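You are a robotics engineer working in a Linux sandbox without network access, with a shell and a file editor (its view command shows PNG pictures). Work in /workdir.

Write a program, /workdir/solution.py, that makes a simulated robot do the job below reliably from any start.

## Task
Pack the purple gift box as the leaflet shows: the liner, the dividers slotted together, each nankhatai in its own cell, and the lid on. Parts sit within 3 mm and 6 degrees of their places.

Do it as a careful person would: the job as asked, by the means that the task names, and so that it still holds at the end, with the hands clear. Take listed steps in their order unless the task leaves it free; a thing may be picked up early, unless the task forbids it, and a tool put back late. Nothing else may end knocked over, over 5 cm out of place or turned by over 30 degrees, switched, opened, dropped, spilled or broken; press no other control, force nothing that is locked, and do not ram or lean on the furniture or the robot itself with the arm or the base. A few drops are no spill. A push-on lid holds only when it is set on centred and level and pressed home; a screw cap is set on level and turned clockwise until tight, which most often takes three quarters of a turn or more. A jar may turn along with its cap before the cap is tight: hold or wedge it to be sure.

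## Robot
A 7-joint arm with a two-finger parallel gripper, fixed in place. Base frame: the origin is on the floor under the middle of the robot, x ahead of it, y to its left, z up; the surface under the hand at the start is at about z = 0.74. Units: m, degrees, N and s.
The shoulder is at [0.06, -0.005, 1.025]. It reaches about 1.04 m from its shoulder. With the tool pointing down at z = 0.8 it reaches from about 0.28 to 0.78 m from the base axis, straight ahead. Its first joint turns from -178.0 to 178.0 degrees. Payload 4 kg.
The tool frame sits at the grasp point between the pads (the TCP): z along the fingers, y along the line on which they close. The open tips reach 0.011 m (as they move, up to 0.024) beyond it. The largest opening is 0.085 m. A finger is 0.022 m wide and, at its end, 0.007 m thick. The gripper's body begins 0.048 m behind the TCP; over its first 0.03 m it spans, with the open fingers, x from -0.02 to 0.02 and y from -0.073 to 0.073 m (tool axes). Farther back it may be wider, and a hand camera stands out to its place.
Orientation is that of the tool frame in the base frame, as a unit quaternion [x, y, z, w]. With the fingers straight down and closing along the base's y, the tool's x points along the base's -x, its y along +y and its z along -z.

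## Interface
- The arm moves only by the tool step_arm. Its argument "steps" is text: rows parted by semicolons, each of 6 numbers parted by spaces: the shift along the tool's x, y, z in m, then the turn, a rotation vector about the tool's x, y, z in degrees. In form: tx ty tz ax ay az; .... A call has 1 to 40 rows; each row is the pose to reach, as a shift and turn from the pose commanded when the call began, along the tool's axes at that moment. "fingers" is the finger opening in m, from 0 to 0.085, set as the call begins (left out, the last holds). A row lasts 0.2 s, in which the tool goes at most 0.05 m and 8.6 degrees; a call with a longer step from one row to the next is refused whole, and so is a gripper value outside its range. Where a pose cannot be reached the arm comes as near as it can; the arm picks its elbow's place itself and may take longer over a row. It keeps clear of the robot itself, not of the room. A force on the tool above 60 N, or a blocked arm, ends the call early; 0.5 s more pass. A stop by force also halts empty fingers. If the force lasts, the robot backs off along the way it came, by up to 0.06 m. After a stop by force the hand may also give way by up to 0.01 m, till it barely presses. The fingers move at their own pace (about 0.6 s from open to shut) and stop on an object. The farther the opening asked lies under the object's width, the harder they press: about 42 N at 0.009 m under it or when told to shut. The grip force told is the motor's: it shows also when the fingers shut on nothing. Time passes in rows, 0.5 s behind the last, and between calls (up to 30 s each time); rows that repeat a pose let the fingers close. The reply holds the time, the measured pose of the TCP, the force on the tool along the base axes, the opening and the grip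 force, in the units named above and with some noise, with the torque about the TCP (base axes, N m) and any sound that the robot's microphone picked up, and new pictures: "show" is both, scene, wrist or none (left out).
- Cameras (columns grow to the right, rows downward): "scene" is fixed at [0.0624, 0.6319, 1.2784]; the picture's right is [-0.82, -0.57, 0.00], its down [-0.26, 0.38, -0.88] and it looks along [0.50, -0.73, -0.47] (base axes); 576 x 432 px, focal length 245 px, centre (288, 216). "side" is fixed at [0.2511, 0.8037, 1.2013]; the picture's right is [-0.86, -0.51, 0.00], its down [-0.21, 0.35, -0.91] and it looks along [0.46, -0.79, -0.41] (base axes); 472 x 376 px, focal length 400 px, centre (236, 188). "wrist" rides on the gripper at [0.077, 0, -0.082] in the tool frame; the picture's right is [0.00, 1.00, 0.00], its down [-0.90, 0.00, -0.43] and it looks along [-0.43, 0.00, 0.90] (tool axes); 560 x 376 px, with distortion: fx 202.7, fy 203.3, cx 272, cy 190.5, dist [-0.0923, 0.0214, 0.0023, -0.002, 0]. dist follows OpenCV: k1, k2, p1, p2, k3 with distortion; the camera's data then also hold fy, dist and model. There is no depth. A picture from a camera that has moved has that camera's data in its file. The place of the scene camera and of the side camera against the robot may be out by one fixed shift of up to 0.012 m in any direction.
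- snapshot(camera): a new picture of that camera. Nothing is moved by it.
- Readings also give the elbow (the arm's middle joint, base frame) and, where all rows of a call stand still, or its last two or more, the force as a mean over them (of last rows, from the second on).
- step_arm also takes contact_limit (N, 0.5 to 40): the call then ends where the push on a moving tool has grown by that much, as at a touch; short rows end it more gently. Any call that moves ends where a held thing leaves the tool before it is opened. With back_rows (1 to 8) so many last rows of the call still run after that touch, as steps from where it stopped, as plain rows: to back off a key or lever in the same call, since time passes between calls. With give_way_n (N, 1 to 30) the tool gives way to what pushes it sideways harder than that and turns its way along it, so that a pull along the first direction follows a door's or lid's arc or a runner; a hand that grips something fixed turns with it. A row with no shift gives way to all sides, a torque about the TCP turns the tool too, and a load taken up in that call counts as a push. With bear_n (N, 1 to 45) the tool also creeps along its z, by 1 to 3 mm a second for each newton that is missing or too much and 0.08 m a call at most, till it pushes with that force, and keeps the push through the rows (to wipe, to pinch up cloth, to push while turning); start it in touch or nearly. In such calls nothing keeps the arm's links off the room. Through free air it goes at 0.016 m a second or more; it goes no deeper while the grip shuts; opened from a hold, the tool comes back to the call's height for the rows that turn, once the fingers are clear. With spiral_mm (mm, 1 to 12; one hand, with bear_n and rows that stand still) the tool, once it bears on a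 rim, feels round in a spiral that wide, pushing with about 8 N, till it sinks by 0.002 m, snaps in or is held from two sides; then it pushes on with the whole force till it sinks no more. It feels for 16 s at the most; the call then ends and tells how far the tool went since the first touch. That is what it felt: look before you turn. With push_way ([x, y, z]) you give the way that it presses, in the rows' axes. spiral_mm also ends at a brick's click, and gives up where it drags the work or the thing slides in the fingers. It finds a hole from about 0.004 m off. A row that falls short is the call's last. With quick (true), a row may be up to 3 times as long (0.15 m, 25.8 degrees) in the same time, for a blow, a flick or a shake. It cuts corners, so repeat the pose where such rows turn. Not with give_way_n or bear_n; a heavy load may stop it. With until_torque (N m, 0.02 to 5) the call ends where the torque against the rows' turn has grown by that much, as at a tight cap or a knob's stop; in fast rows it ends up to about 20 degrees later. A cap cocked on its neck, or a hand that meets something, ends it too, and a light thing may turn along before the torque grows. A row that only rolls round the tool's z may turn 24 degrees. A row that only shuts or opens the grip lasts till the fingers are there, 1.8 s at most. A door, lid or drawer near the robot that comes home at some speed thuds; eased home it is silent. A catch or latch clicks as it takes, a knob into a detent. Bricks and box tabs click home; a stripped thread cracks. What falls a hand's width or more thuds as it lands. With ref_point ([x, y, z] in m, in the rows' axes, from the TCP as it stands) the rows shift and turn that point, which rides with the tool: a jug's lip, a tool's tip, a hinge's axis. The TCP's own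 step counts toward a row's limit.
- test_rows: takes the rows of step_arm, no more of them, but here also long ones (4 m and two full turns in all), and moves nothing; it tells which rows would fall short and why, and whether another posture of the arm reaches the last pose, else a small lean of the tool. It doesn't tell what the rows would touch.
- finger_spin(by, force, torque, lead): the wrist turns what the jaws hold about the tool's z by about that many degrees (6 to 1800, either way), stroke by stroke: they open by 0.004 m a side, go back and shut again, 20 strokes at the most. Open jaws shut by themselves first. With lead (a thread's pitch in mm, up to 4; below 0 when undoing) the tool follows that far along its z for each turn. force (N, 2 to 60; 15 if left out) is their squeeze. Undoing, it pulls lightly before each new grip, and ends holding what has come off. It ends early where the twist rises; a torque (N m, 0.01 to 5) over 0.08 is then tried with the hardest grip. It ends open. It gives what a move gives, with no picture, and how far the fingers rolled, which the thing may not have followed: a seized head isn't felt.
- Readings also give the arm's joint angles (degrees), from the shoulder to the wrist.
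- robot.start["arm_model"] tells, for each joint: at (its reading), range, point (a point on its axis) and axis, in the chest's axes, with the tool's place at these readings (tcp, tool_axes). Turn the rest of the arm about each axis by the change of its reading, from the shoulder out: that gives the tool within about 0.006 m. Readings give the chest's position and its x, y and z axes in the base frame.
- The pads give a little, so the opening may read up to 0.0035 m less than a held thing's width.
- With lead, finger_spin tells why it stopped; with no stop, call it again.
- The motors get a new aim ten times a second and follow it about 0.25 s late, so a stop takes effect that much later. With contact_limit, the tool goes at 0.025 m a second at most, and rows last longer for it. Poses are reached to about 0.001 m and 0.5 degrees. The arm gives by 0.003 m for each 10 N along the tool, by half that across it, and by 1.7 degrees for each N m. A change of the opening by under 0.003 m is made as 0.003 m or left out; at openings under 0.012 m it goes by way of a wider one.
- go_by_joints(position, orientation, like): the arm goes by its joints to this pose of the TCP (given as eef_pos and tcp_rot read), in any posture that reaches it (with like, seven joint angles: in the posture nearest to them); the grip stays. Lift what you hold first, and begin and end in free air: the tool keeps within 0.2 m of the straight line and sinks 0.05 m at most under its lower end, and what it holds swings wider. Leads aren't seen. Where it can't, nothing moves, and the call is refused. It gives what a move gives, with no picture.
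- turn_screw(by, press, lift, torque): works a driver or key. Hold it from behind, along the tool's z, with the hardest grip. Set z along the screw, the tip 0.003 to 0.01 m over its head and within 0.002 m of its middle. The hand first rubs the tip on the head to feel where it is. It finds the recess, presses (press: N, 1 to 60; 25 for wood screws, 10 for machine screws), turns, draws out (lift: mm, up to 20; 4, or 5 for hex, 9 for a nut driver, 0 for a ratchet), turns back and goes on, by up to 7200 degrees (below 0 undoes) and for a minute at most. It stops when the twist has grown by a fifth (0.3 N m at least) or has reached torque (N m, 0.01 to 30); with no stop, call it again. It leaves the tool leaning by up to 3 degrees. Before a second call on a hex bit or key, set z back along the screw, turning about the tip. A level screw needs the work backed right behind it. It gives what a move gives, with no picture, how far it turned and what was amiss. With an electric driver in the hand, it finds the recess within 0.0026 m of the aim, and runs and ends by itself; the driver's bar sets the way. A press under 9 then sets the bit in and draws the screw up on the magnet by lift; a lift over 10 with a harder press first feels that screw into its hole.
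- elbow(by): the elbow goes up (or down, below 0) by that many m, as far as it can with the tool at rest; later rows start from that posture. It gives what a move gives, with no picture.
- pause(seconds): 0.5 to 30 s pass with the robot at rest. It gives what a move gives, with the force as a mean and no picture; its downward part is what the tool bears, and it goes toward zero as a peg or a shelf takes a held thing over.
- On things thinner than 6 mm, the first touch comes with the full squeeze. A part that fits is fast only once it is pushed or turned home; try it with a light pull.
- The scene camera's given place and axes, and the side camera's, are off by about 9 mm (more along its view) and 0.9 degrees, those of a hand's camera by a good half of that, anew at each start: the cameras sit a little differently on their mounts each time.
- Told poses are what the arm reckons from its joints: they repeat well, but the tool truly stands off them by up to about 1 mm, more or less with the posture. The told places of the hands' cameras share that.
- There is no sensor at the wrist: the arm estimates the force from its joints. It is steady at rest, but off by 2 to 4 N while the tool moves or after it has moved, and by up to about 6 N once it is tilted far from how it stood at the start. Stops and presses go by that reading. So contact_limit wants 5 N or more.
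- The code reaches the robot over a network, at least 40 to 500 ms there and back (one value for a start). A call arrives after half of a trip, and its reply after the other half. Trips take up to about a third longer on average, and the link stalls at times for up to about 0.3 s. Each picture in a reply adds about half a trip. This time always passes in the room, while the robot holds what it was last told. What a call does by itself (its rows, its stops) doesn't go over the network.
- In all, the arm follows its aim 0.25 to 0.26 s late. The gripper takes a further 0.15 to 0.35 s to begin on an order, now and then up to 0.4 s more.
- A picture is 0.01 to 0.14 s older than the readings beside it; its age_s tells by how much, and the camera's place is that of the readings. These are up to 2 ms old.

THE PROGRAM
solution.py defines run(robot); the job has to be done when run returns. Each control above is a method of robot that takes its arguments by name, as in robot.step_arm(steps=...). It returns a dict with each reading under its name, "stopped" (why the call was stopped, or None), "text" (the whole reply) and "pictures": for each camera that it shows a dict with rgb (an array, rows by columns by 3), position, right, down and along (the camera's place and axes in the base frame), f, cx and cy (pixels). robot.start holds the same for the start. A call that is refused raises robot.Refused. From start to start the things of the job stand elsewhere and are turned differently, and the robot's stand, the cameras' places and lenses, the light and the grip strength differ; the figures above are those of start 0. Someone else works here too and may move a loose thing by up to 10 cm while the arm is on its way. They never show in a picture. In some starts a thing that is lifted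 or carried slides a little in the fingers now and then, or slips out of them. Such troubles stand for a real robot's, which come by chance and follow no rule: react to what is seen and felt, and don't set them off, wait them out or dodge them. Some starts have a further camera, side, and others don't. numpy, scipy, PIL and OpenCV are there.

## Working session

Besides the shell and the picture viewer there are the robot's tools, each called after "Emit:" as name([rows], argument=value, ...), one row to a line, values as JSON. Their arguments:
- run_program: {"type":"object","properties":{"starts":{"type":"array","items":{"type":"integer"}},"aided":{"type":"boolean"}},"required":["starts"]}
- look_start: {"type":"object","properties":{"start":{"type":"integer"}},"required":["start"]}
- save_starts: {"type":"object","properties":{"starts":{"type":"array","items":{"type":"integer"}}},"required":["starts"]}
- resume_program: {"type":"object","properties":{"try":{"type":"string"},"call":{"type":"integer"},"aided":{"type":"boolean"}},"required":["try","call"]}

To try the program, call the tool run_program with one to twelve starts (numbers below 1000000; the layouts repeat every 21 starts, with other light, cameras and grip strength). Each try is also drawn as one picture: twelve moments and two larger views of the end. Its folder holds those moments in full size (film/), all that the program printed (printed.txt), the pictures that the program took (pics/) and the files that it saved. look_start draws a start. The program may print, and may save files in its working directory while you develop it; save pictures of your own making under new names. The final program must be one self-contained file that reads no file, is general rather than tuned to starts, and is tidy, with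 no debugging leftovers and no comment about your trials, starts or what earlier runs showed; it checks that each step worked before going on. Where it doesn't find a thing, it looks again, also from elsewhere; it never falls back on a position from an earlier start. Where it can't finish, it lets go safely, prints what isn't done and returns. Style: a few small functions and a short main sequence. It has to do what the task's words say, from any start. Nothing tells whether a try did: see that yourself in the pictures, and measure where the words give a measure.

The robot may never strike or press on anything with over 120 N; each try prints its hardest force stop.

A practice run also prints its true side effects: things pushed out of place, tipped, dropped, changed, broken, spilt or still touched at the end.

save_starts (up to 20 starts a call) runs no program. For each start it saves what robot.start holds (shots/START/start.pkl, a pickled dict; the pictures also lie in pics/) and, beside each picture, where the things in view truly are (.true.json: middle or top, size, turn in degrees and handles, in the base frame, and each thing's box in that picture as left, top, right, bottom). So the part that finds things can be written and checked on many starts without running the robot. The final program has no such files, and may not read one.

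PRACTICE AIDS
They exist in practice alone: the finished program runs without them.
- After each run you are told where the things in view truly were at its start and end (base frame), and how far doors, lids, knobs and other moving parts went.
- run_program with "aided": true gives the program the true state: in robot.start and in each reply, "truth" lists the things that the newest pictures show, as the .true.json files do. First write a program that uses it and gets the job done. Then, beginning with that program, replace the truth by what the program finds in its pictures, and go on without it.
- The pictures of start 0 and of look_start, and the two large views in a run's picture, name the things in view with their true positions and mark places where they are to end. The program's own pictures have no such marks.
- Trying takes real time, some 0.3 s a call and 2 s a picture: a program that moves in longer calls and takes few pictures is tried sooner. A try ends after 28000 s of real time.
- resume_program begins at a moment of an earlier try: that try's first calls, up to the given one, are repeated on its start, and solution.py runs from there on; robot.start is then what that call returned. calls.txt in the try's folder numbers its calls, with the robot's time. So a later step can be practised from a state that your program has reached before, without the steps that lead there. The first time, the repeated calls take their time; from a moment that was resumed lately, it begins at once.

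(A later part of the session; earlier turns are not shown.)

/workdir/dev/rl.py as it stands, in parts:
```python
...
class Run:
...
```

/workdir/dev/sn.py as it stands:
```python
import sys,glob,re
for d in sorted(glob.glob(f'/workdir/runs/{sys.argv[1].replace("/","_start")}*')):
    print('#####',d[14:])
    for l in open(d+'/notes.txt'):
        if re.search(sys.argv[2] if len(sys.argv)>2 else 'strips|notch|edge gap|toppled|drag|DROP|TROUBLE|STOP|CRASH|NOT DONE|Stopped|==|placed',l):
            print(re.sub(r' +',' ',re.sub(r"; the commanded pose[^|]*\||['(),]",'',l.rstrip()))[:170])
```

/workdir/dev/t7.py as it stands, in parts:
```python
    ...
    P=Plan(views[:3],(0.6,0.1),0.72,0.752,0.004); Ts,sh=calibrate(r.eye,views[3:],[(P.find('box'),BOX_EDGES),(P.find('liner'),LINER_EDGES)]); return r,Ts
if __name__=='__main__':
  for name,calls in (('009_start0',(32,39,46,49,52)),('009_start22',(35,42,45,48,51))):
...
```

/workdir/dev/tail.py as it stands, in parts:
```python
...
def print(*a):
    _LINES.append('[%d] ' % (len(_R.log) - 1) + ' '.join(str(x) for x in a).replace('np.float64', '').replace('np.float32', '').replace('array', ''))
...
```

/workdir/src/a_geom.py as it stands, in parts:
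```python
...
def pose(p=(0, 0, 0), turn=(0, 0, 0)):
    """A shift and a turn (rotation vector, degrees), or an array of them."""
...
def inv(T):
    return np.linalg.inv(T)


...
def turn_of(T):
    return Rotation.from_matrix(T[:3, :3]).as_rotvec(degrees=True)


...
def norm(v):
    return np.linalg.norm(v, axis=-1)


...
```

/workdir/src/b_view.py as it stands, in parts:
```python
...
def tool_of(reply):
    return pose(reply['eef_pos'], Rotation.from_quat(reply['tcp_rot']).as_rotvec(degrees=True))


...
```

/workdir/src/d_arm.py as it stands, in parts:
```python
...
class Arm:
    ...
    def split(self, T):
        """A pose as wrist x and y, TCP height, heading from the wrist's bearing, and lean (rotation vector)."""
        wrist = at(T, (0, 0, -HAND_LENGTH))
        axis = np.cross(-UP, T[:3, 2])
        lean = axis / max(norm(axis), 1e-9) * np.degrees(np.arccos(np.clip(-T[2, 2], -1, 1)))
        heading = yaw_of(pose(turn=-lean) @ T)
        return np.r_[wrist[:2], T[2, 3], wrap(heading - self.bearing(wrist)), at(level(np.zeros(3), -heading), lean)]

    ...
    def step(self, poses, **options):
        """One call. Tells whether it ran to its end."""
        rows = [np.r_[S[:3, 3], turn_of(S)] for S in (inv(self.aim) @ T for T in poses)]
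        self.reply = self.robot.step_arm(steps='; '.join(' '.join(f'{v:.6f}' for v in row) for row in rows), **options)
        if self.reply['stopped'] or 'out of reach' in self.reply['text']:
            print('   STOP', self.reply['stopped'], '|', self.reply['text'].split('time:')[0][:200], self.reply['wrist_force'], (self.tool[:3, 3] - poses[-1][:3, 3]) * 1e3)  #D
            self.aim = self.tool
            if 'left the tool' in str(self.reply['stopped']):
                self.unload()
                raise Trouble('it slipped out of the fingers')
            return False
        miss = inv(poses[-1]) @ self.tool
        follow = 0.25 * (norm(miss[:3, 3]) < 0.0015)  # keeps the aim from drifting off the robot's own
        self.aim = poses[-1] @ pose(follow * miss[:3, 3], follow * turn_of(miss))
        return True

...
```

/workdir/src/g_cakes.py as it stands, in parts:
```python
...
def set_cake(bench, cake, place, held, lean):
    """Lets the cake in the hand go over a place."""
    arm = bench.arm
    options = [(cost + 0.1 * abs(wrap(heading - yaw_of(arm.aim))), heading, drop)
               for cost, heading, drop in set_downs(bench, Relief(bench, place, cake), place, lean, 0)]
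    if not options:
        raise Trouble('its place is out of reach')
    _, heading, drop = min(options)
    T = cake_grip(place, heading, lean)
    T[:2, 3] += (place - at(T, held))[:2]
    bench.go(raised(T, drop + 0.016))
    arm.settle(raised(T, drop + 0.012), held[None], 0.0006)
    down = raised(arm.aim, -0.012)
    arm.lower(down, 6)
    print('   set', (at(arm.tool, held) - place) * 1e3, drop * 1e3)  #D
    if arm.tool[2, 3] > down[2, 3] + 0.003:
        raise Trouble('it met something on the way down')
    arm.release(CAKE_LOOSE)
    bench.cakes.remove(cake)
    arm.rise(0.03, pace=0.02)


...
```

Emit:
run_program(starts=[105,107,109,114,119,123], aided=true)

```text
start 105: the program ran to its end; ended at 314 s after 147 calls; force stops 0; side effects: none; picture: runs/024_start105/film.png
truly, at the start (base frame, m): gift box middle [0.728, -0.001, 0.748], turned -85.0 degrees; gold liner middle [0.55, -0.29, 0.752], turned -87.0 degrees; long divider middle [0.608, -0.007, 0.755], turned -90.0 degrees; long divider middle [0.582, -0.007, 0.755], turned -90.0 degrees; short divider middle [0.556, -0.007, 0.755], turned -90.0 degrees; short divider middle [0.53, -0.006, 0.755], turned -90.0 degrees; short divider middle [0.504, -0.006, 0.755], turned -90.0 degrees; pistachio nankhatai middle [0.98, 0.367, 0.754], turned 56.0 degrees; pistachio nankhatai middle [0.677, 0.327, 0.758], turned 120.0 degrees; pistachio nankhatai middle [0.761, 0.335, 0.758], turned -176.0 degrees; pistachio nankhatai middle [0.639, 0.432, 0.754], turned -171.0 degrees; rose nankhatai middle [0.584, 0.26, 0.758], turned -90.0 degrees; rose nankhatai middle [0.652, 0.26, 0.758], turned -90.0 degrees; rose nankhatai middle [0.728, 0.173, 0.758], turned -35.0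 degrees; rose nankhatai middle [0.889, 0.313, 0.754], turned -59.0 degrees; cocoa nankhatai middle [0.58, 0.334, 0.758], turned 20.0 degrees
truly, at the end (base frame, m): gift box middle [0.729, -0.001, 0.748], turned -86.0 degrees; gold liner middle [0.729, -0.001, 0.756], turned -86.0 degrees; long divider middle [0.755, 0.001, 0.753], turned 94.0 degrees; long divider middle [0.703, -0.003, 0.753], turned 94.0 degrees; short divider middle [0.553, -0.004, 0.755], turned -91.0 degrees; short divider middle [0.535, -0.005, 0.755], turned -91.0 degrees; short divider middle [0.509, -0.005, 0.755], turned -91.0 degrees; pistachio nankhatai middle [0.98, 0.367, 0.754], turned 56.0 degrees; pistachio nankhatai middle [0.677, 0.327, 0.758], turned 120.0 degrees; pistachio nankhatai middle [0.761, 0.335, 0.758], turned -176.0 degrees; pistachio nankhatai middle [0.639, 0.432, 0.754], turned -171.0 degrees; rose nankhatai middle [0.584, 0.26, 0.758], turned -90.0 degrees; rose nankhatai middle [0.652, 0.26, 0.758], turned -90.0 degrees; rose nankhatai middle [0.728, 0.173, 0.758], turned -35.0 degrees; rose nankhatai middle [0.889, 0.313, 0.754], turned -59.0 degrees; cocoa nankhatai middle [0.58, 0.334, 0.758], turned 20.0 degrees

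start 107: the program ran to its end; ended at 155 s after 73 calls; force stops 0; side effects: none; picture: runs/024_start107/film.png
truly, at the start (base frame, m): gift box middle [0.634, 0.21, 0.748], turned -47.0 degrees; gold liner middle [0.724, -0.12, 0.752], turned -41.0 degrees; long divider middle [0.517, 0.126, 0.755], turned -46.0 degrees; long divider middle [0.498, 0.108, 0.755], turned -46.0 degrees; short divider middle [0.479, 0.09, 0.755], turned -46.0 degrees; short divider middle [0.461, 0.072, 0.755], turned -46.0 degrees; short divider middle [0.442, 0.053, 0.755], turned -46.0 degrees; pistachio nankhatai middle [0.243, 0.466, 0.754], turned -84.0 degrees; pistachio nankhatai middle [0.499, 0.525, 0.754], turned -54.0 degrees; pistachio nankhatai middle [0.28, 0.311, 0.758], turned 81.0 degrees; pistachio nankhatai middle [0.546, 0.369, 0.758], turned -10.0 degrees; rose nankhatai middle [0.335, 0.279, 0.758], turned -45.0 degrees; rose nankhatai middle [0.383, 0.327, 0.758], turned -45.0 degrees; rose nankhatai middle [0.473, 0.415, 0.758], turned -170.0 degrees; rose nankhatai middle [0.356, 0.397, 0.758], turned 3.0 degrees; cocoa nankhatai middle [0.26, 0.21, 0.754], turned -155.0 degrees
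truly, at the end (base frame, m): gift box middle [0.634, 0.21, 0.748], turned -48.0 degrees; gold liner middle [0.635, 0.21, 0.756], turned -48.0 degrees; long divider middle [0.556, 0.155, 0.749], turned -46.0 degrees; long divider middle [0.498, 0.108, 0.755], turned -46.0 degrees; short divider middle [0.479, 0.09, 0.755], turned -46.0 degrees; short divider middle [0.461, 0.072, 0.755], turned -46.0 degrees; short divider middle [0.442, 0.053, 0.755], turned -46.0 degrees; pistachio nankhatai middle [0.243, 0.466, 0.754], turned -84.0 degrees; pistachio nankhatai middle [0.499, 0.525, 0.754], turned -54.0 degrees; pistachio nankhatai middle [0.28, 0.311, 0.758], turned 81.0 degrees; pistachio nankhatai middle [0.546, 0.369, 0.758], turned -10.0 degrees; rose nankhatai middle [0.335, 0.279, 0.758], turned -45.0 degrees; rose nankhatai middle [0.383, 0.327, 0.758], turned -45.0 degrees; rose nankhatai middle [0.473, 0.415, 0.758], turned -170.0 degrees; rose nankhatai middle [0.356, 0.397, 0.758], turned 3.0 degrees; cocoa nankhatai middle [0.26, 0.21, 0.754], turned -155.0 degrees

start 109: the program ran to its end; ended at 309 s after 158 calls; force stops 0; side effects: none; picture: runs/024_start109/film.png
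truly, at the start (base frame, m): gift box middle [0.647, -0.092, 0.748], turned -95.0 degrees; gold liner middle [0.455, -0.398, 0.752], turned -88.0 degrees; long divider middle [0.503, -0.093, 0.755], turned -89.0 degrees; long divider middle [0.477, -0.093, 0.755], turned -89.0 degrees; short divider middle [0.451, -0.093, 0.755], turned -89.0 degrees; short divider middle [0.425, -0.094, 0.755], turned -89.0 degrees; short divider middle [0.399, -0.094, 0.755], turned -89.0 degrees; pistachio nankhatai middle [0.388, 0.09, 0.754], turned -96.0 degrees; pistachio nankhatai middle [0.491, 0.192, 0.758], turned -67.0 degrees; pistachio nankhatai middle [0.474, 0.292, 0.754], turned -31.0 degrees; pistachio nankhatai middle [0.675, 0.237, 0.758], turned -76.0 degrees; rose nankhatai middle [0.415, 0.194, 0.754], turned 169.0 degrees; rose nankhatai middle [0.552, 0.16, 0.758], turned -90.0 degrees; rose nankhatai middle [0.54, 0.36, 0.754], turned 99.0 degrees; rose nankhatai middle [0.877, 0.29, 0.754], turned -49.0 degrees; cocoa nankhatai middle [0.48, 0.11, 0.758], turned -4.0 degrees
truly, at the end (base frame, m): gift box middle [0.643, -0.091, 0.748], turned -95.0 degrees; gold liner middle [0.643, -0.09, 0.756], turned -95.0 degrees; long divider middle [0.669, -0.092, 0.753], turned -96.0 degrees; long divider middle [0.527, -0.093, 0.749], turned -92.0 degrees; short divider middle [0.452, -0.093, 0.755], turned -89.0 degrees; short divider middle [0.426, -0.094, 0.755], turned -89.0 degrees; short divider middle [0.4, -0.094, 0.755], turned -89.0 degrees; pistachio nankhatai middle [0.388, 0.09, 0.754], turned -96.0 degrees; pistachio nankhatai middle [0.491, 0.192, 0.758], turned -67.0 degrees; pistachio nankhatai middle [0.474, 0.292, 0.754], turned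 -31.0 degrees; pistachio nankhatai middle [0.675, 0.237, 0.758], turned -76.0 degrees; rose nankhatai middle [0.415, 0.194, 0.754], turned 169.0 degrees; rose nankhatai middle [0.552, 0.16, 0.758], turned -90.0 degrees; rose nankhatai middle [0.54, 0.36, 0.754], turned 99.0 degrees; rose nankhatai middle [0.877, 0.29, 0.754], turned -49.0 degrees; cocoa nankhatai middle [0.48, 0.11, 0.758], turned -4.0 degrees

start 114: the program ran to its end; ended at 195 s after 83 calls; force stops 0; side effects: none; picture: runs/024_start114/film.png
truly, at the start (base frame, m): gift box middle [0.621, 0.487, 0.748], turned 3.0 degrees; gold liner middle [0.869, 0.323, 0.752], turned 5.0 degrees; long divider middle [0.613, 0.353, 0.755], turned -5.0 degrees; long divider middle [0.61, 0.327, 0.755], turned -5.0 degrees; short divider middle [0.608, 0.301, 0.755], turned -5.0 degrees; short divider middle [0.606, 0.275, 0.755], turned -5.0 degrees; short divider middle [0.604, 0.249, 0.755], turned -5.0 degrees; pistachio nankhatai middle [0.245, 0.252, 0.754], turned -133.0 degrees; pistachio nankhatai middle [0.23, 0.673, 0.754], turned 73.0 degrees; pistachio nankhatai middle [0.312, 0.268, 0.754], turned -179.0 degrees; pistachio nankhatai middle [0.064, 0.417, 0.754], turned -168.0 degrees; rose nankhatai middle [0.34, 0.334, 0.758], turned 0.0 degrees; rose nankhatai middle [0.34, 0.402, 0.758], turned 0.0 degrees; rose nankhatai middle [0.41, 0.475, 0.758], turned 136.0 degrees; rose nankhatai middle [0.186, 0.426, 0.754], turned 94.0 degrees; cocoa nankhatai middle [0.26, 0.495, 0.758], turned 70.0 degrees
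truly, at the end (base frame, m): gift box middle [0.622, 0.495, 0.748], turned 3.0 degrees; gold liner middle [0.623, 0.495, 0.756], turned 3.0 degrees; long divider middle [0.619, 0.424, 0.769], turned -6.0 degrees; long divider middle [0.61, 0.327, 0.755], turned -5.0 degrees; short divider middle [0.608, 0.301, 0.755], turned -5.0 degrees; short divider middle [0.606, 0.275, 0.755], turned -5.0 degrees; short divider middle [0.604, 0.249, 0.755], turned -5.0 degrees; pistachio nankhatai middle [0.245, 0.252, 0.754], turned -133.0 degrees; pistachio nankhatai middle [0.23, 0.673, 0.754], turned 73.0 degrees; pistachio nankhatai middle [0.312, 0.268, 0.754], turned -179.0 degrees; pistachio nankhatai middle [0.064, 0.417, 0.754], turned -168.0 degrees; rose nankhatai middle [0.34, 0.334, 0.758], turned 0.0 degrees; rose nankhatai middle [0.34, 0.402, 0.758], turned 0.0 degrees; rose nankhatai middle [0.41, 0.475, 0.758], turned 136.0 degrees; rose nankhatai middle [0.186, 0.426, 0.754], turned 94.0 degrees; cocoa nankhatai middle [0.26, 0.495, 0.758], turned 70.0 degrees

start 119: the program ran to its end; ended at 127 s after 49 calls; force stops 0; side effects: none; picture: runs/024_start119/film.png
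truly, at the start (base frame, m): gift box middle [0.767, -0.005, 0.748], turned -47.0 degrees; gold liner middle [0.854, -0.344, 0.752], turned -47.0 degrees; long divider middle [0.694, -0.12, 0.755], turned -46.0 degrees; long divider middle [0.675, -0.139, 0.755], turned -46.0 degrees; short divider middle [0.656, -0.157, 0.755], turned -46.0 degrees; short divider middle [0.638, -0.175, 0.755], turned -46.0 degrees; short divider middle [0.619, -0.193, 0.755], turned -46.0 degrees; pistachio nankhatai middle [0.396, 0.231, 0.754], turned 119.0 degrees; pistachio nankhatai middle [0.489, -0.057, 0.754], turned 75.0 degrees; pistachio nankhatai middle [0.398, 0.025, 0.754], turned -158.0 degrees; pistachio nankhatai middle [0.537, 0.252, 0.758], turned -31.0 degrees; rose nankhatai middle [0.426, 0.122, 0.758], turned 75.0 degrees; rose nankhatai middle [0.525, 0.115, 0.758], turned -45.0 degrees; rose nankhatai middle [0.352, 0.167, 0.754], turned -74.0 degrees; rose nankhatai middle [0.621, 0.211, 0.758], turned -45.0 degrees; cocoa nankhatai middle [0.549, 0.03, 0.758], turned -122.0 degrees
truly, at the end (base frame, m): gift box middle [0.767, -0.005, 0.748], turned -47.0 degrees; gold liner middle [0.768, -0.005, 0.762], turned -47.0 degrees; long divider middle [0.694, -0.12, 0.755], turned -46.0 degrees; long divider middle [0.675, -0.139, 0.755], turned -46.0 degrees; short divider middle [0.656, -0.157, 0.755], turned -46.0 degrees; short divider middle [0.638, -0.175, 0.755], turned -46.0 degrees; short divider middle [0.619, -0.193, 0.755], turned -46.0 degrees; pistachio nankhatai middle [0.396, 0.231, 0.754], turned 119.0 degrees; pistachio nankhatai middle [0.489, -0.057, 0.754], turned 75.0 degrees; pistachio nankhatai middle [0.398, 0.025, 0.754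], turned -158.0 degrees; pistachio nankhatai middle [0.537, 0.252, 0.758], turned -31.0 degrees; rose nankhatai middle [0.426, 0.122, 0.758], turned 75.0 degrees; rose nankhatai middle [0.525, 0.115, 0.758], turned -45.0 degrees; rose nankhatai middle [0.352, 0.167, 0.754], turned -74.0 degrees; rose nankhatai middle [0.621, 0.211, 0.758], turned -45.0 degrees; cocoa nankhatai middle [0.549, 0.03, 0.758], turned -122.0 degrees

start 123: the program ran to its end; ended at 334 s after 192 calls; force stops 0; side effects: none; picture: runs/024_start123/film.png
truly, at the start (base frame, m): gift box middle [0.707, 0.073, 0.748], turned -42.0 degrees; gold liner middle [0.764, -0.235, 0.752], turned -40.0 degrees; long divider middle [0.618, -0.046, 0.755], turned -45.0 degrees; long divider middle [0.6, -0.065, 0.755], turned -45.0 degrees; short divider middle [0.581, -0.083, 0.755], turned -45.0 degrees; short divider middle [0.563, -0.101, 0.755], turned -45.0 degrees; short divider middle [0.544, -0.12, 0.755], turned -45.0 degrees; pistachio nankhatai middle [0.438, -0.009, 0.754], turned -55.0 degrees; pistachio nankhatai middle [0.404, 0.235, 0.758], turned -45.0 degrees; pistachio nankhatai middle [0.453, 0.283, 0.758], turned -45.0 degrees; pistachio nankhatai middle [0.293, 0.317, 0.754], turned 157.0 degrees; rose nankhatai middle [0.406, 0.137, 0.758], turned -45.0 degrees; rose nankhatai middle [0.454, 0.185, 0.758], turned -45.0 degrees; rose nankhatai middle [0.313, 0.103, 0.754], turned 165.0 degrees; rose nankhatai middle [0.489, 0.342, 0.758], turned -6.0 degrees; cocoa nankhatai middle [0.465, 0.074, 0.758], turned 158.0 degrees
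truly, at the end (base frame, m): gift box middle [0.707, 0.073, 0.748], turned -42.0 degrees; gold liner middle [0.707, 0.072, 0.756], turned -42.0 degrees; long divider middle [0.724, 0.091, 0.753], turned -42.0 degrees; long divider middle [0.629, -0.025, 0.749], turned -44.0 degrees; short divider middle [0.578, -0.087, 0.755], turned -45.0 degrees; short divider middle [0.56, -0.105, 0.755], turned -45.0 degrees; short divider middle [0.541, -0.123, 0.755], turned -45.0 degrees; pistachio nankhatai middle [0.438, -0.009, 0.754], turned -55.0 degrees; pistachio nankhatai middle [0.404, 0.235, 0.758], turned -45.0 degrees; pistachio nankhatai middle [0.453, 0.283, 0.758], turned -45.0 degrees; pistachio nankhatai middle [0.293, 0.317, 0.754], turned 157.0 degrees; rose nankhatai middle [0.406, 0.137, 0.758], turned -45.0 degrees; rose nankhatai middle [0.454, 0.185, 0.758], turned -45.0 degrees; rose nankhatai middle [0.313, 0.103, 0.754], turned 165.0 degrees; rose nankhatai middle [0.489, 0.342, 0.758], turned -6.0 degrees; cocoa nankhatai middle [0.465, 0.074, 0.758], turned 158.0 degrees
```

```bash
cd /workdir && python3 dev/sn.py 024 'strips|notch|edge gap|toppled|drag|DROP|TROUBLE|STOP|CRASH|NOT DONE|Stopped|==' | grep -v 'on purpose' | awk '!(/TROUBLE/ && $0~/cannot get at it/ && seen[$3$4$5 FILENAME]++>100)' | cut -c1-150 | head -190
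```

```text
##### 024_start105
[10] == liner
[24] == long divider
[32] DROP 1 0.042
[36] NOT DONE
[40] strips [0.81 [0.625 0.002 0.769] -96 3 0.16 [0.625 0.001 0.769] -96 4]
[40] notch 0 0.81
[53] == long divider
[61] DROP 2 0.042
[65] NOT DONE
[69] strips [0.61 [0.613 0.005 0.766] 77 5 0.16 [0.612 0.005 0.767] -103 44]
[69] notch 0 0.64
[84] == short divider
[92] DROP 1 0.028
[96] NOT DONE
[100] strips [0.38 [0.542 0.103 0.745] 179 0 0.88 [ 0.546 -0.005 0.755] 89 4]
[100] notch 0.006 -0.00
[100] notch -0.006 1.13
[102] drag [ 0.546 -0.005 0.755] [ 0.012 -0. 0. ] [-2.2 -0.4 3.8]
[103] STOP stopped in row 1: the force on the tool changed by as much as was asked [-1.2 0.0 2.6] [-9.859 1.105 2.489]
[108] strips [0.81 [ 0.506 -0.005 0.762] -91 0 0.88 [ 0.549 -0.005 0.756] -91 2]
[108] notch 0.006 1.07
[108] notch -0.006 0.00
[110] STOP stopped in row 2: the force on the tool changed by as much as was asked [-0.5 -1.4 0.5] [-0.155 -1.066 1.882]
[111] drag [ 0.549 -0.005 0.756] [ 0.006 -0. 0. ] [-1.3 -2.7 3.8]
[112] STOP stopped in row 2: the force on the tool changed by as much as was asked [0.0 -1.2 0.1] [-0.854 -0.047 1.982]
[117] strips [0.89 [ 0.535 -0.005 0.763] 89 0 0.88 [ 0.553 -0.004 0.756] 89 2]
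[117] notch 0 0.01
[117] TROUBLE short divider: the hand cannot get at the short divider
[121] NOT DONE
[125] strips [0.89 [ 0.535 -0.005 0.763] -91 0 0.88 [ 0.553 -0.004 0.755] -91 2]
[125] notch 0 0.01
[125] TROUBLE short divider: the hand cannot get at the short divider
[129] NOT DONE
[133] strips [0.89 [ 0.535 -0.005 0.763] 89 0 0.87 [ 0.553 -0.004 0.755] -91 1]
[133] notch 0 -0.00
[133] TROUBLE short divider: the hand cannot get at the short divider
[137] NOT DONE
[141] strips [0.90 [ 0.535 -0.005 0.763] -91 0 0.88 [ 0.553 -0.004 0.756] -91 0]
[141] notch 0 0.00
[141] TROUBLE short divider: the hand cannot get at the short divider
[145] NOT DONE
[145] Stopped as the short divider did not work. Not done: short divider; short divider; short divider
##### 024_start107
[10] == liner
[27] == long divider
[35] DROP 4 0.019
[39] NOT DONE
[43] strips [0.75 [0.555 0.155 0.758] 134 1 0.20 [0.555 0.155 0.758] 134 63]
[43] notch 0 0.73
[43] TROUBLE long divider: the hand cannot get at the long divider
[47] NOT DONE
[51] strips [0.77 [0.554 0.156 0.759] -46 0 0.20 [0.555 0.155 0.758] 134 63]
[51] notch 0 0.80
[51] TROUBLE long divider: the hand cannot get at the long divider
[55] NOT DONE
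[59] strips [0.75 [0.554 0.156 0.758] 134 0 0.19 [0.555 0.155 0.758] 134 62]
[59] notch 0 0.81
[59] TROUBLE long divider: the hand cannot get at the long divider
[63] NOT DONE
[67] strips [0.75 [0.554 0.156 0.758] 134 0 0.19 [0.554 0.156 0.758] 134 62]
[67] notch 0 0.78
[67] TROUBLE long divider: the hand cannot get at the long divider
[71] NOT DONE
[71] Stopped as the long divider did not work. Not done: long divider; long divider; short divider; short divider; short divider
##### 024_start109
[10] == liner
[30] == long divider
[38] DROP 4 0.035
[42] NOT DONE
[46] strips [0.20 [ 0.711 -0.09 0.751] -41 1 0.77 [ 0.636 -0.093 0.757] -95 8]
[46] notch 0.006 1.50
[46] notch -0.006 0.01
[49] edge gap 0.018 8.9 [-0.3 -3.4 2.2] 0.0 0 42
[54] toppled 0.0019
[65] strips [0.73 [ 0.467 -0.352 0.757] 87 0 0.18 [ 0.466 -0.352 0.757] 87 56]
[65] notch 0 0.67
[79] STOP stopped in row 7: the force on the tool changed by as much as was asked [1.4 -0.8 2.2] [ 2.149 2.111 17.041]
[80] STOP stopped in row 6: the force on the tool changed by as much as was asked [1.2 -0.5 2.5] [1.349 2.111 8.441]
[93] NOT DONE
[97] strips [0.68 [ 0.669 -0.092 0.773] 85 7 0.15 [ 0.67 -0.091 0.772] 84 9]
[97] notch 0 0.72
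[112] == long divider
[120] DROP 2 0.033
[124] NOT DONE
[128] strips [0.80 [ 0.527 -0.092 0.758] -92 0 0.18 [ 0.527 -0.093 0.758] -92 45]
[128] notch 0 0.78
[128] TROUBLE long divider: the hand cannot get at the long divider
[132] NOT DONE
[136] strips [0.79 [ 0.527 -0.092 0.758] 88 0 0.18 [ 0.527 -0.093 0.758] -92 43]
[136] notch 0 0.79
[136] TROUBLE long divider: the hand cannot get at the long divider
[140] NOT DONE
[144] strips [0.79 [ 0.527 -0.092 0.758] -92 0 0.18 [ 0.527 -0.092 0.758] 88 7]
[144] notch 0 0.78
[144] TROUBLE long divider: the hand cannot get at the long divider
[148] NOT DONE
[152] strips [0.79 [ 0.527 -0.092 0.758] 88 0 0.20 [ 0.527 -0.093 0.758] 88 59]
[152] notch 0 0.80
[152] TROUBLE long divider: the hand cannot get at the long divider
[156] NOT DONE
[156] Stopped as the long divider did not work. Not done: long divider; short divider; short divider; short divider
##### 024_start114
[10] == liner
[25] == long divider
[33] DROP 3 0.029
[37] NOT DONE
[41] strips [0.19 [0.617 0.423 0.767] 175 3 0.84 [0.619 0.418 0.77 ] 174 6]
[41] notch 0.006 0.00
[41] notch -0.006 1.29
[44] edge gap 0.0157 0.6 [1.0 0.7 2.3] 0.0 0 42
[44] TROUBLE long divider: the fingers missed it
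[48] NOT DONE
[52] strips [0.18 [0.616 0.414 0.769] -5 1 0.84 [0.618 0.42 0.77 ] 174 6]
[52] notch 0.006 -0.00
[52] notch -0.006 1.31
[55] edge gap 0.0141 1.3 [-0.4 -0.2 3.2] 0.0 0 42
[55] TROUBLE long divider: the fingers missed it
[59] NOT DONE
[63] strips [0.18 [0.618 0.416 0.771] 174 0 0.84 [0.619 0.422 0.77 ] 174 7]
[63] notch 0.006 -0.00
[63] notch -0.006 1.36
[66] edge gap 0.0157 0.1 [-0.9 1.3 3.1] 0.0 0 42
[66] TROUBLE long divider: the fingers missed it
[70] NOT DONE
[74] strips [0.18 [0.618 0.418 0.77 ] -6 0 0.84 [0.619 0.423 0.77 ] 174 6]
[74] notch 0.006 -0.00
[74] notch -0.006 1.28
[77] edge gap 0.0154 0.6 [-0.2 1.1 2.2] 0.0 0 42
[77] TROUBLE long divider: the fingers missed it
[81] NOT DONE
[81] Stopped as the long divider did not work. Not done: long divider; long divider; short divider; short divider; short divider
##### 024_start119
[10] == liner
[47] Stopped as the liner is not to be seen. Not done: liner; long divider; long divider; short divider; short divider; short divider
##### 024_start123
[10] == liner
[12] TROUBLE liner: it is no longer where it was
[17] NOT DONE
[84] TROUBLE liner: it does not go in
[90] NOT DONE
[113] == long divider
[121] DROP 1 0.030
[125] NOT DONE
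[129] strips [0.78 [ 0.617 -0.049 0.768] -45 3 0.18 [ 0.617 -0.048 0.769] 135 9]
[129] notch 0 0.55
[146] == long divider
[154] DROP 3 0.033
[158] NOT DONE
[162] strips [0.74 [ 0.629 -0.025 0.758] 136 0 0.17 [ 0.629 -0.026 0.759] -44 33]
[162] notch 0 0.57
[162] TROUBLE long divider: the hand cannot get at the long divider
[166] NOT DONE
[170] strips [0.72 [ 0.629 -0.026 0.757] -44 0 0.18 [0.684 0.022 0.756] 90 45]
[170] notch 0 0.47
[170] TROUBLE long divider: the hand cannot get at the long divider
[174] NOT DONE
[178] strips [0.76 [ 0.629 -0.025 0.757] -44 0 0.17 [ 0.629 -0.026 0.759] -44 31]
[178] notch 0 0.46
[178] TROUBLE long divider: the hand cannot get at the long divider
[182] NOT DONE
[186] strips [0.73 [ 0.629 -0.026 0.757] -44 0 0.17 [ 0.629 -0.026 0.759] -44 30]
[186] notch 0 0.48
[186] TROUBLE long divider: the hand cannot get at the long divider
[190] NOT DONE
[190] Stopped as the long divider did not work. Not done: long divider; short divider; short divider; short divider
```

```bash
cd /workdir && sed -n 1,200p runs/024_start119/notes.txt | cut -c1-170 | head -70; echo; awk -F'[][]' '$2<113' runs/024_start123/notes.txt | cut -c1-170 | grep -v 'find' | head -90
```

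```text
[4]    find box 0.99
[4]    find liner 0.67
[4]    find lid 1.16
[4]    find rack 0.89
[10] cal 0.5655737704918032 [ 1.177 -3.992 -0.961] [ 0.766 -0.005  0.74 ] 132.78961670565155
[10] leaflet 0.6607142857142857 [0.854 0.124 0.74 ] -51.42257031084121 166.21875
[10]    bare 1.59 [ 0.828 -0.316  0.74 ] 132.0
[10] == liner
[11]    track liner 1.00 [ 0.324  0.605 -0.   ] 0.06 0.0
[11]    grip 46.0 [((0.707), ([-23.,   0., -24.,   0.])), ((0.557), ([-52.,  -0., -24.,   0.]))]
[12]    take liner 0.87 [-0.217  0.246  0.   ] [ 0.854 -0.344  0.74 ] 132.72963962642925
[15]    gap 0.0027 31.1
[15]    held 1.00 [-0.231  3.394  0.   ] [-0.     0.    -0.375]
[17]    held 0.95 [-0.184  0.284 -0.44 ] [-0.     0.     0.094]
[17]    track box 0.83 [ 1.198 -0.006  0.   ] -0.10 0.0
[30]    settle 11 [[0.01, -0.65], [-0.22, -0.39], [0.35, -0.34], [0.12, -0.08]]
[31]    held 0.93 [-0.031 -0.054 -0.05 ] [ 0.    -0.    -0.054]
[32]   down [-1.3, -1.0, 1.7] [[-1.12, 0.64, 5.48], [0.01, -0.88, 4.81]]
[35]    find liner 0.12
[35]    track liner 0.19 [ 1.522 -1.959  0.   ] 0.03 0.0
[36]    find liner 0.05
[39]    find liner 0.05
[43]    find liner 0.06
[47]    find liner 0.04
[47] Stopped, as the liner is not to be seen. Not done: liner; long divider; long divider; short divider; short divider; short divider
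[49] END

[10] cal 0.652542372881356 [  4.196   0.415 -10.706] [0.707 0.073 0.74 ] 138.06207043146955
[10] leaflet 1.0 [0.799 0.165 0.74 ] -42.41778835151714 173.50098
[10]    bare 1.67 [ 0.78  -0.248  0.74 ] 138.0
[10] == liner
[11]    track liner 1.00 [-0.177  0.294 -0.   ] 0.04 0.0
[11]    grip 30.0 [((0.665), ([-17.,  -0.,  -9.,   0.])), ((0.559), ([-47.,  -0.,  -9.,   0.]))]
[12]    take liner 0.00 [0. 0. 0.] [ 0.763 -0.235  0.74 ] 139.80224771775852
[12] TROUBLE liner: it is no longer where it was
[16]    track liner 1.00 [ 48.537 -75.934   0.   ] 0.05 0.0
[17]    track liner 1.00 [ 0.005 -0.107 -0.   ] 0.04 0.0
[17] NOT DONE
[18]    track liner 1.00 [ 0.007  0.057 -0.   ] -0.01 0.0
[18]    grip 36.3 [((0.708), ([-14.,  -0., -15.,   0.])), ((0.537), ([-50.,  -0., -15.,   0.]))]
[19]    take liner 1.00 [0.069 0.562 0.   ] [ 0.811 -0.312  0.74 ] 139.6144938763722
[22]    gap 0.0029 29.5
[22]    held 0.65 [-0.153  2.977  0.   ] [-0.    0.    0.09]
[24]    held 1.00 [-0.042  0.641 -0.38 ] [-0.     0.     0.051]
[24]    track box 0.94 [-0.372  0.202  0.   ] 0.12 0.0
[33]    settle 7 [[0.0, -0.4], [-0.26, -0.16], [0.32, -0.05], [0.06, 0.19]]
[34]    held 1.00 [-0.179 -0.05  -0.492] [ 0.     0.    -0.022]
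[35]   down [-0.3, 1.8, 3.1] [[-0.77, 0.16, 5.97], [-0.36, -0.4, 4.47]]
[37]    held 1.00 [0.073 0.044 0.2  ] [-0.     0.     0.024]
[37]    track box 0.99 [-0.057 -0.052  0.   ] -0.08 0.0
[44]    settle 5 [[-0.3, -0.24], [-0.58, 0.02], [0.04, 0.13], [-0.24, 0.38]]
[45]    held 1.00 [-0.096 -0.09  -0.221] [ 0.    -0.    -0.054]
[46]   down [-0.4, 0.1, 0.9] [[-0.28, 1.15, 5.97], [0.2, 0.5, 4.32]]
[48]    held 1.00 [0.239 0.083 0.599] [-0.     0.     0.045]
[48]    track box 1.00 [ 0.169 -0.165  0.   ] -0.07 0.0
[55]    settle 5 [[0.1, 0.01], [0.32, -0.2], [-0.16, -0.29], [0.06, -0.49]]
[56]    held 1.00 [-0.199 -0.063 -0.568] [ 0.    -0.    -0.034]
[57]   down [-0.9, 1.6, 0.7] [[-0.15, 0.34, 5.14], [-0.37, 0.62, 3.8]]
[59]    held 1.00 [0.216 0.049 0.584] [-0.     0.     0.023]
[59]    track box 0.99 [-0.33   0.155 -0.   ] 0.01 0.0
[69]    settle 8 [[-0.54, 0.19], [-0.63, 0.27], [-0.43, 0.31], [-0.53, 0.39]]
[70]    held 1.00 [-0.205 -0.088 -0.574] [ 0.    -0.    -0.055]
[71]   down [-0.6, 2.4, 3.7] [[-0.95, 0.51, 4.99], [-0.22, -0.46, 4.84]]
[73]    held 1.00 [0.015 0.093 0.019] [-0.     0.     0.041]
[73]    track box 0.94 [0.387 0.01  0.   ] -0.07 0.0
[81]    settle 6 [[-0.09, -0.2], [-0.34, 0.03], [0.22, 0.14], [-0.04, 0.37]]
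[82]    held 1.00 [-0.054 -0.041 -0.115] [ 0.    -0.    -0.013]
[83]   down [0.6, 0.8, 1.8] [[-0.76, 0.43, 5.62], [-0.38, -0.07, 4.83]]
[84] TROUBLE liner: it does not go in
[90]    track liner 1.00 [-1.971 -2.31  -0.   ] -0.22 0.0
[90] NOT DONE
[91]    track liner 0.98 [ 0.361 -0.105  0.   ] -0.00 0.0
[91]    grip 36.3 [((0.707), ([-14.,   0., -15.,   0.])), ((0.536), ([-50.,   0., -15.,   0.]))]
[92]    take liner 0.77 [-0.115  0.309  0.   ] [ 0.81  -0.314  0.74 ] 139.35091647960792
[95]    gap 0.0029 29.9
[95]    held 0.62 [ 0.087  2.523 -0.   ] [-0.     0.    -0.117]
[97]    held 1.00 [ 0.105  0.979 -0.103] [-0.     0.     0.071]
[97]    track box 1.00 [-0.187 -0.288  0.   ] -0.09 0.0
[108]    settle 9 [[-0.06, 0.03], [-0.13, 0.09], [0.02, 0.12], [-0.04, 0.18]]
[109]    held 1.00 [-0.113 -0.055 -0.352] [ 0.   -0.   -0.03]
[110]   down [1.6, 1.0, 1.6] [[0.29, 0.49, 5.17], [0.46, 0.26, 4.28]]
```

```bash
cd /workdir && cat dev/showlog.py; python3 dev/showlog.py 024_start123 17 37 | cut -c1-220; ls runs/024_start119/pics | head -40; cat dev/ov.py
```

```text
import pickle,sys,glob,numpy as np
from scipy.spatial.transform import Rotation as R
d=glob.glob(f'/workdir/runs/{sys.argv[1]}*')[0]; log=pickle.load(open(d+'/log.pkl','rb'))
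a,b=int(sys.argv[2]),int(sys.argv[3])
for i in range(a,min(b+1,len(log))):
    n,k,o=log[i]; rows=k.get('steps','').split(';')
    print(i,n[:4],len(rows),' '.join('%.1f'%(float(v)*(1000 if j<3 else 1)) for j,v in enumerate(rows[-1].split())),{x:(round(v,4) if isinstance(v,float) else v) for x,v in k.items() if x not in('steps','show')},'t',o.get('time'),o.get('eef_pos'),'F',o.get('wrist_force'),'gap',o.get('finger_gap'),o.get('finger_force'),o['stopped'] or '', o.get('joint angles') if 'j' in sys.argv[4:] else '')
    if 't' in sys.argv[4:]: print('   ',o['text'].split('\ntime')[0][:400])
17 step 4 65.7 53.5 23.9 -1.6 7.8 3.7 {'fingers': 0.085} t 55.3 [0.7644, -0.2943, 0.8734] F [-0.6, 1.0, 0.6] gap 0.0852 0.1  
18 step 3 0.0 0.1 0.0 -0.0 0.0 0.0 {'fingers': 0.085} t 56.7 [0.7644, -0.2942, 0.8734] F [-0.7, 0.9, 0.5] gap 0.0852 0.0  
19 step 6 -9.7 73.4 63.4 -6.5 -12.7 16.7 {'fingers': 0.024} t 58.7 [0.7549, -0.3705, 0.8131] F [0.7, 1.5, 0.7] gap 0.0237 0.1  
20 step 2 -5.3 0.5 18.2 -0.1 0.0 0.3 {} t 60.0 [0.7546, -0.371, 0.7935] F [0.3, 0.8, 2.7] gap 0.0237 0.0  
21 step 2 -4.1 0.0 15.5 0.0 -0.0 -0.0 {'contact_limit': 8} t 61.4 [0.7552, -0.3713, 0.7781] F [0.3, 2.5, 0.4] gap 0.0237 0.0  
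22 step 6 0.0 -0.0 0.0 0.0 -0.0 -0.0 {'fingers': 0.0} t 63.6 [0.7554, -0.3713, 0.7781] F [-0.2, 2.5, 3.7] gap 0.0029 29.5  
23 step 4 7.8 -0.0 -29.0 0.0 -0.0 -0.0 {} t 65.2 [0.755, -0.3706, 0.8074] F [1.4, 1.2, -0.3] gap 0.0029 29.9  
24 step 14 -302.7 -237.8 -89.3 -0.5 0.4 1.6 {} t 68.7 [0.67, 0.0157, 0.8142] F [-1.1, 2.7, 0.6] gap 0.0029 29.3  
25 step 2 -15.3 12.5 1.6 0.0 0.0 -0.1 {} t 69.9 [0.651, 0.0157, 0.8092] F [1.2, 1.7, 0.8] gap 0.0029 29.9  
26 step 4 -1.1 -0.0 3.9 -0.0 0.0 0.0 {} t 71.3 [0.6514, 0.0156, 0.8049] F [0.0, 0.5, 2.7] gap 0.0029 30.0  
27 step 4 -0.6 -0.4 -0.2 -0.0 0.0 0.0 {} t 72.7 [0.6511, 0.0159, 0.8048] F [-0.6, 1.0, 1.1] gap 0.0029 29.8  
28 step 4 -0.3 -0.4 -0.1 -0.0 0.0 0.0 {} t 74.0 [0.6514, 0.0172, 0.8046] F [-1.0, 0.4, 1.9] gap 0.0029 30.0  
29 step 4 -0.3 -0.0 -0.1 -0.0 0.0 0.0 {} t 75.4 [0.6504, 0.0171, 0.8049] F [1.5, 1.0, 2.0] gap 0.0029 29.5  
30 step 4 -0.1 -0.3 -0.0 -0.0 0.0 0.0 {} t 76.8 [0.6509, 0.0175, 0.8045] F [-1.3, 1.3, 0.4] gap 0.0029 29.6  
31 step 4 -0.1 -0.1 -0.0 -0.0 0.0 0.0 {} t 78.1 [0.6511, 0.0173, 0.8047] F [0.0, 2.0, 1.7] gap 0.0029 29.4  
32 step 4 -0.1 -0.1 -0.0 -0.0 0.0 0.0 {} t 79.5 [0.6511, 0.0178, 0.8046] F [0.4, 1.7, 2.6] gap 0.0029 30.0  
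33 step 4 -0.1 -0.0 -0.0 -0.0 0.0 0.0 {} t 80.8 [0.6509, 0.0176, 0.8046] F [-0.3, 2.0, 1.9] gap 0.0029 29.8  
34 step 3 0.0 0.0 0.0 -0.0 0.0 0.0 {} t 82.0 [0.6509, 0.0176, 0.8045] F [-0.3, 1.6, 2.1] gap 0.0029 30.0  
35 step 8 -4.5 -0.0 16.2 -0.0 0.0 0.0 {'contact_limit': 8} t 84.3 [0.6512, 0.0175, 0.7879] F [-0.3, 1.8, 3.1] gap 0.0029 29.7  
36 step 3 5.3 0.0 -19.3 -0.0 0.0 0.0 {} t 85.5 [0.6509, 0.0176, 0.8079] F [0.4, 0.3, -1.1] gap 0.0029 29.5  
37 step 3 17.0 -11.6 -2.9 0.0 0.0 -0.0 {} t 86.7 [0.6699, 0.016, 0.8149] F [-1.0, 0.1, 1.0] gap 0.0029 30.0  
000_scene.json
000_scene.png
000_side.json
000_side.png
000_wrist.json
000_wrist.png
003_wrist.json
003_wrist.png
004_wrist.json
004_wrist.png
005_wrist.json
005_wrist.png
007_wrist.json
007_wrist.png
009_wrist.json
009_wrist.png
010_wrist.json
010_wrist.png
012_wrist.json
012_wrist.png
013_wrist.json
013_wrist.png
014_wrist.json
014_wrist.png
016_wrist.json
016_wrist.png
018_wrist.json
018_wrist.png
022_wrist.json
022_wrist.png
024_wrist.json
024_wrist.png
042_wrist.json
042_wrist.png
047_wrist.json
047_wrist.png
049_wrist.json
049_wrist.png
050_wrist.json
050_wrist.png
exec(open('/workdir/dev/rl.py').read())
# ov.py cols scale run:call[:n] ...
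cols,k=int(sys.argv[1]),float(sys.argv[2]); ims=[]
for a in sys.argv[3:]:
    name,calls=a.split(':'); r=Run(name.replace('/','_start'))
    for c in map(int,calls.split(',')):
        v=r.view(c); im=canvas(v,k)
        for call,T0,T,sh,es,slack,screens in r.fits:
            if call==c: overlay(im,v,T,r.edges(es),screens,k)
        cv2.putText(im,f'{name}:{c}',(4,14),0,0.5,(0,0,255),1); ims.append(im)
sheet(ims,cols)
```

```bash
cd /workdir && cat dev/rl.py && cat > dev/miss.py <<'EOF'
# miss.py RUN/START a b : the gap between my aim and the tool reading after each call
exec(open('/workdir/dev/rl.py').read())
def misses(log):
    aim=tool_of(log[0][2]); out=[]
    for i,(n,k,o) in enumerate(log):
        if i==0: continue
        tool=tool_of(o)
        if n!='step_arm' or o['stopped'] or 'out of reach' in o['text']: aim=tool; out.append((i,None,None)); continue
        r=np.array(k['steps'].split(';')[-1].split(),float); P=aim@pose(r[:3],r[3:]); miss=inv(P)@tool
        f=0.25*(norm(miss[:3,3])<0.0015); aim=P@pose(f*miss[:3,3],f*turn_of(miss))
        out.append((i,(tool-P)[:3,3]*1e3,turn_of(miss)))
    return out
if __name__=='__main__' and len(sys.argv)>2:
    r=Run(sys.argv[1].replace('/','_start'))
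    for i,m,t in misses(r.log):
        if int(sys.argv[2])<=i<=int(sys.argv[3]): print(i,None if m is None else (m.round(1),t.round(2)),len(r.log[i][1].get('steps','').split(';')))
EOF
python3 dev/miss.py 024/123 1 60
```

```text
import sys,glob,pickle,json,numpy as np,cv2
np.set_printoptions(precision=3,suppress=True,linewidth=200)
for f in sorted(glob.glob('/workdir/src/*.py')): exec(compile(open(f).read(),f,'exec'))
class Run:
    def __init__(s,name):
        s.d=sorted(glob.glob(f'/workdir/runs/{name}'))[-1]; s.log=pickle.load(open(s.d+'/log.pkl','rb'))
        calls=[i for i,l in enumerate(s.log) if 'wrist' in l[2]['pictures']]; s.files=dict(zip(calls,sorted(glob.glob(s.d+'/pics/*_wrist.png'))))
        try: s.fits=pickle.load(open(s.d+'/fits.pkl','rb'))
        except Exception: s.fits=[]
        s.eye=Eye(); st=s.log[-1][2].get('state')
        if st: s.eye.__dict__.update(st['eye'])
    def view(s,i):
        o=dict(s.log[i][2]); p=dict(o['pictures']['wrist']); p['rgb']=cv2.imread(s.files[i])[...,::-1]; o['pictures']=dict(wrist=p); return View(o,s.eye)
    def where(s,i): st=s.log[min(i+1,len(s.log)-1)][2]['state']; return st.get('bench',st)['where']
    def bench(s,i):
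        st=s.log[min(i+1,len(s.log)-1)][2]['state']
        class R: pass
        rob=R(); rob.start=dict(s.log[0][2]); arm=Arm(rob); arm.eye=s.eye; arm.reply=s.log[i][2]; arm.aim=arm.tool; b=Bench(arm); import copy; b.__dict__.update(copy.deepcopy(st['bench']))
        for c in st['cakes']: k=Cake(c['flavour'],c['p']); k.__dict__.update(c); b.cakes.append(k)
        return b
    def edges(s,es):
        out=[]
        for e in es: x=Edge.__new__(Edge); x.__dict__.update(e); out.append(x if 'slant' in e else Edge(x.points,x.along[0],x.across[0],x.channel,x.width,x.side[0]))
        return out
def canvas(v,k=2,gain=1.0): return cv2.resize(np.clip(v.raw[...,::-1]*gain,0,255).astype('u1'),None,fx=k,fy=k,interpolation=cv2.INTER_CUBIC)
def dots(im,uv,col,k=2,r=1):
    for p in np.reshape(uv,(-1,2)): cv2.circle(im,(int(round((p[0]+.5)*k-.5)),int(round((p[1]+.5)*k-.5))),r,col,-1)
def overlay(im,v,T,edges,screens=(),k=2):
    for e in edges:
        h=find_edge(v,T,e,1.5,screens)
        if h:
            p,uv,n,ok,_=h; pr=v.project(at(T,p)); good=ok&(abs(np.sum((pr-uv)*n,1))<0.8)
            dots(im,pr[good],(0,255,0),k); dots(im,pr[~good],(0,0,255),k)
def sheet(ims,cols,out='/workdir/v/a.png'):
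    ims=list(ims)
    while len(ims)%cols: ims.append(np.zeros_like(ims[0]))
    cv2.imwrite(out,np.vstack([np.hstack(ims[i:i+cols]) for i in range(0,len(ims),cols)]))
1 None 1
2 (array([-0. , -0.1, -0.7]), array([-0.09, -0.18, -0.2 ])) 3
3 (array([-0.5, -1.4,  1. ]), array([-0.07,  0.06, -0.16])) 9
4 (array([-1.7, -0.7,  1.9]), array([-0.16,  0.2 ,  0.21])) 9
5 (array([ 0.1, -1.7,  1.9]), array([0.25, 0.08, 0.18])) 14
6 (array([ 0.2, -1.8,  2.6]), array([-0.02,  0.32,  0.1 ])) 9
7 (array([ 0.1, -1.7,  2.7]), array([-0.3 ,  0.17,  0.09])) 9
8 (array([-0. , -1.9,  2. ]), array([-0.35,  0.09,  0.29])) 6
9 (array([-0. , -1.5,  2. ]), array([-0.28, -0.14,  0.1 ])) 9
10 (array([-0.4, -1.2,  1.9]), array([-0.11, -0.34,  0.18])) 9
11 (array([-0.8, -2.4,  4.1]), array([-0.15,  0.21,  0.  ])) 18
12 (array([-1. , -2.7,  3.2]), array([-0.14,  0.33,  0.19])) 7
13 (array([-0.9, -2.7,  3.4]), array([-0.14,  0.33,  0.19])) 3
14 (array([-0.9, -2.7,  3.4]), array([-0.14,  0.33,  0.19])) 5
15 (array([-0.8, -2.2,  3.8]), array([-0.14,  0.33,  0.19])) 2
16 (array([-1.5, -1.9,  4. ]), array([-0.29,  0.33,  0.22])) 6
17 (array([-1.1, -2.1,  3.6]), array([-0.1 ,  0.17,  0.21])) 4
18 (array([-1.1, -1.9,  3.6]), array([-0.08,  0.3 ,  0.23])) 3
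19 (array([-2.3, -2.3,  3.9]), array([-0.07,  0.31,  0.26])) 6
20 (array([-1.9, -2.7,  3.3]), array([-0.  ,  0.31, -0.  ])) 2
21 (array([-1.3, -3. ,  3.9]), array([-0.  ,  0.31, -0.  ])) 2
22 (array([-1.1, -3. ,  3.9]), array([0.04, 0.42, 0.  ])) 6
23 (array([-1.5, -2.3,  3.2]), array([-0.15,  0.24, -0.02])) 4
24 (array([-0.2, -1.5,  2.1]), array([-0.19,  0.29,  0.1 ])) 14
25 (array([-0.2, -1.9,  2.7]), array([-0.21,  0.29,  0.17])) 2
26 (array([ 0.2, -2. ,  2.4]), array([-0.12,  0.24,  0.29])) 4
27 (array([ 0.1, -2.4,  2.3]), array([-0.03,  0.35, -0.06])) 4
28 (array([ 0.4, -1.6,  2.1]), array([0.03, 0.31, 0.31])) 4
29 (array([-0.4, -1.9,  2.4]), array([-0.13,  0.5 ,  0.18])) 4
30 (array([-0.1, -1.8,  2. ]), array([-0.18,  0.39,  0.28])) 4
31 (array([ 0.2, -2.2,  2.2]), array([-0.03,  0.08,  0.15])) 4
32 (array([ 0.2, -1.8,  2.1]), array([-0.21,  0.02,  0.38])) 4
33 (array([ 0.1, -2.1,  2.1]), array([0.16, 0.26, 0.18])) 4
34 (array([ 0.1, -2.1,  2. ]), array([0.16, 0.26, 0.18])) 3
35 (array([ 0.4, -2.2,  2.2]), array([0.16, 0.26, 0.18])) 8
36 (array([ 0.1, -2.1,  2.2]), array([0.26, 0.22, 0.19])) 3
37 (array([-0.3, -1.9,  1.9]), array([0.15, 0.26, 0.2 ])) 3
38 (array([ 0.4, -2.2,  2.3]), array([0.18, 0.26, 0.09])) 2
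39 (array([ 0.2, -2.6,  2. ]), array([-0.  ,  0.19,  0.33])) 4
40 (array([ 0.3, -2.1,  1.9]), array([-0.03,  0.46,  0.36])) 4
41 (array([ 0. , -1.8,  1.8]), array([-0.12,  0.51,  0.24])) 4
42 (array([ 0.1, -2.2,  2.2]), array([-0.03,  0.09,  0.22])) 4
43 (array([ 0.5, -1.8,  2.1]), array([-0.15,  0.13,  0.31])) 4
44 (array([-0. , -1.5,  2.2]), array([-0.21,  0.54,  0.08])) 4
45 (array([ 0.1, -1.6,  2.2]), array([-0.21,  0.54,  0.08])) 3
46 (array([-0.4, -2.3,  2.2]), array([-0.1,  0.5,  0.1])) 8
47 (array([ 0.3, -2. ,  2.2]), array([-0.08,  0.6 ,  0.21])) 3
48 (array([ 0.3, -1.9,  2. ]), array([-0.13,  0.13,  0.11])) 3
49 (array([-0.3, -2.1,  2.6]), array([-0.1 ,  0.13, -0.  ])) 2
50 (array([-0.2, -2. ,  2.4]), array([-0.22,  0.18,  0.13])) 4
51 (array([ 0.1, -1.6,  1.9]), array([0.03, 0.2 , 0.17])) 4
52 (array([ 0.1, -2.5,  2.2]), array([-0.22,  0.18,  0.13])) 4
53 (array([ 0.7, -1.9,  1.9]), array([0.07, 0.31, 0.17])) 4
54 (array([-0.1, -2. ,  2.4]), array([-0.2 ,  0.28,  0.24])) 4
55 (array([ 0.4, -2.2,  2.5]), array([ 0.1 ,  0.3 , -0.08])) 4
56 (array([ 0.4, -2.2,  2.6]), array([ 0.1 ,  0.3 , -0.08])) 3
57 (array([-0. , -2.4,  2.1]), array([ 0.1 ,  0.3 , -0.08])) 8
58 (array([ 0.4, -2.2,  2.2]), array([ 0.1 ,  0.3 , -0.08])) 3
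59 (array([-0.4, -2.4,  2. ]), array([ 0.1 ,  0.3 , -0.05])) 3
60 (array([-0.3, -2.2,  2.4]), array([ 0.1 ,  0.3 , -0.06])) 2
```

```bash
cd /workdir && python3 dev/ov.py 2 1.4 024/119:17,31,35,36
```

```text
(no output)
```

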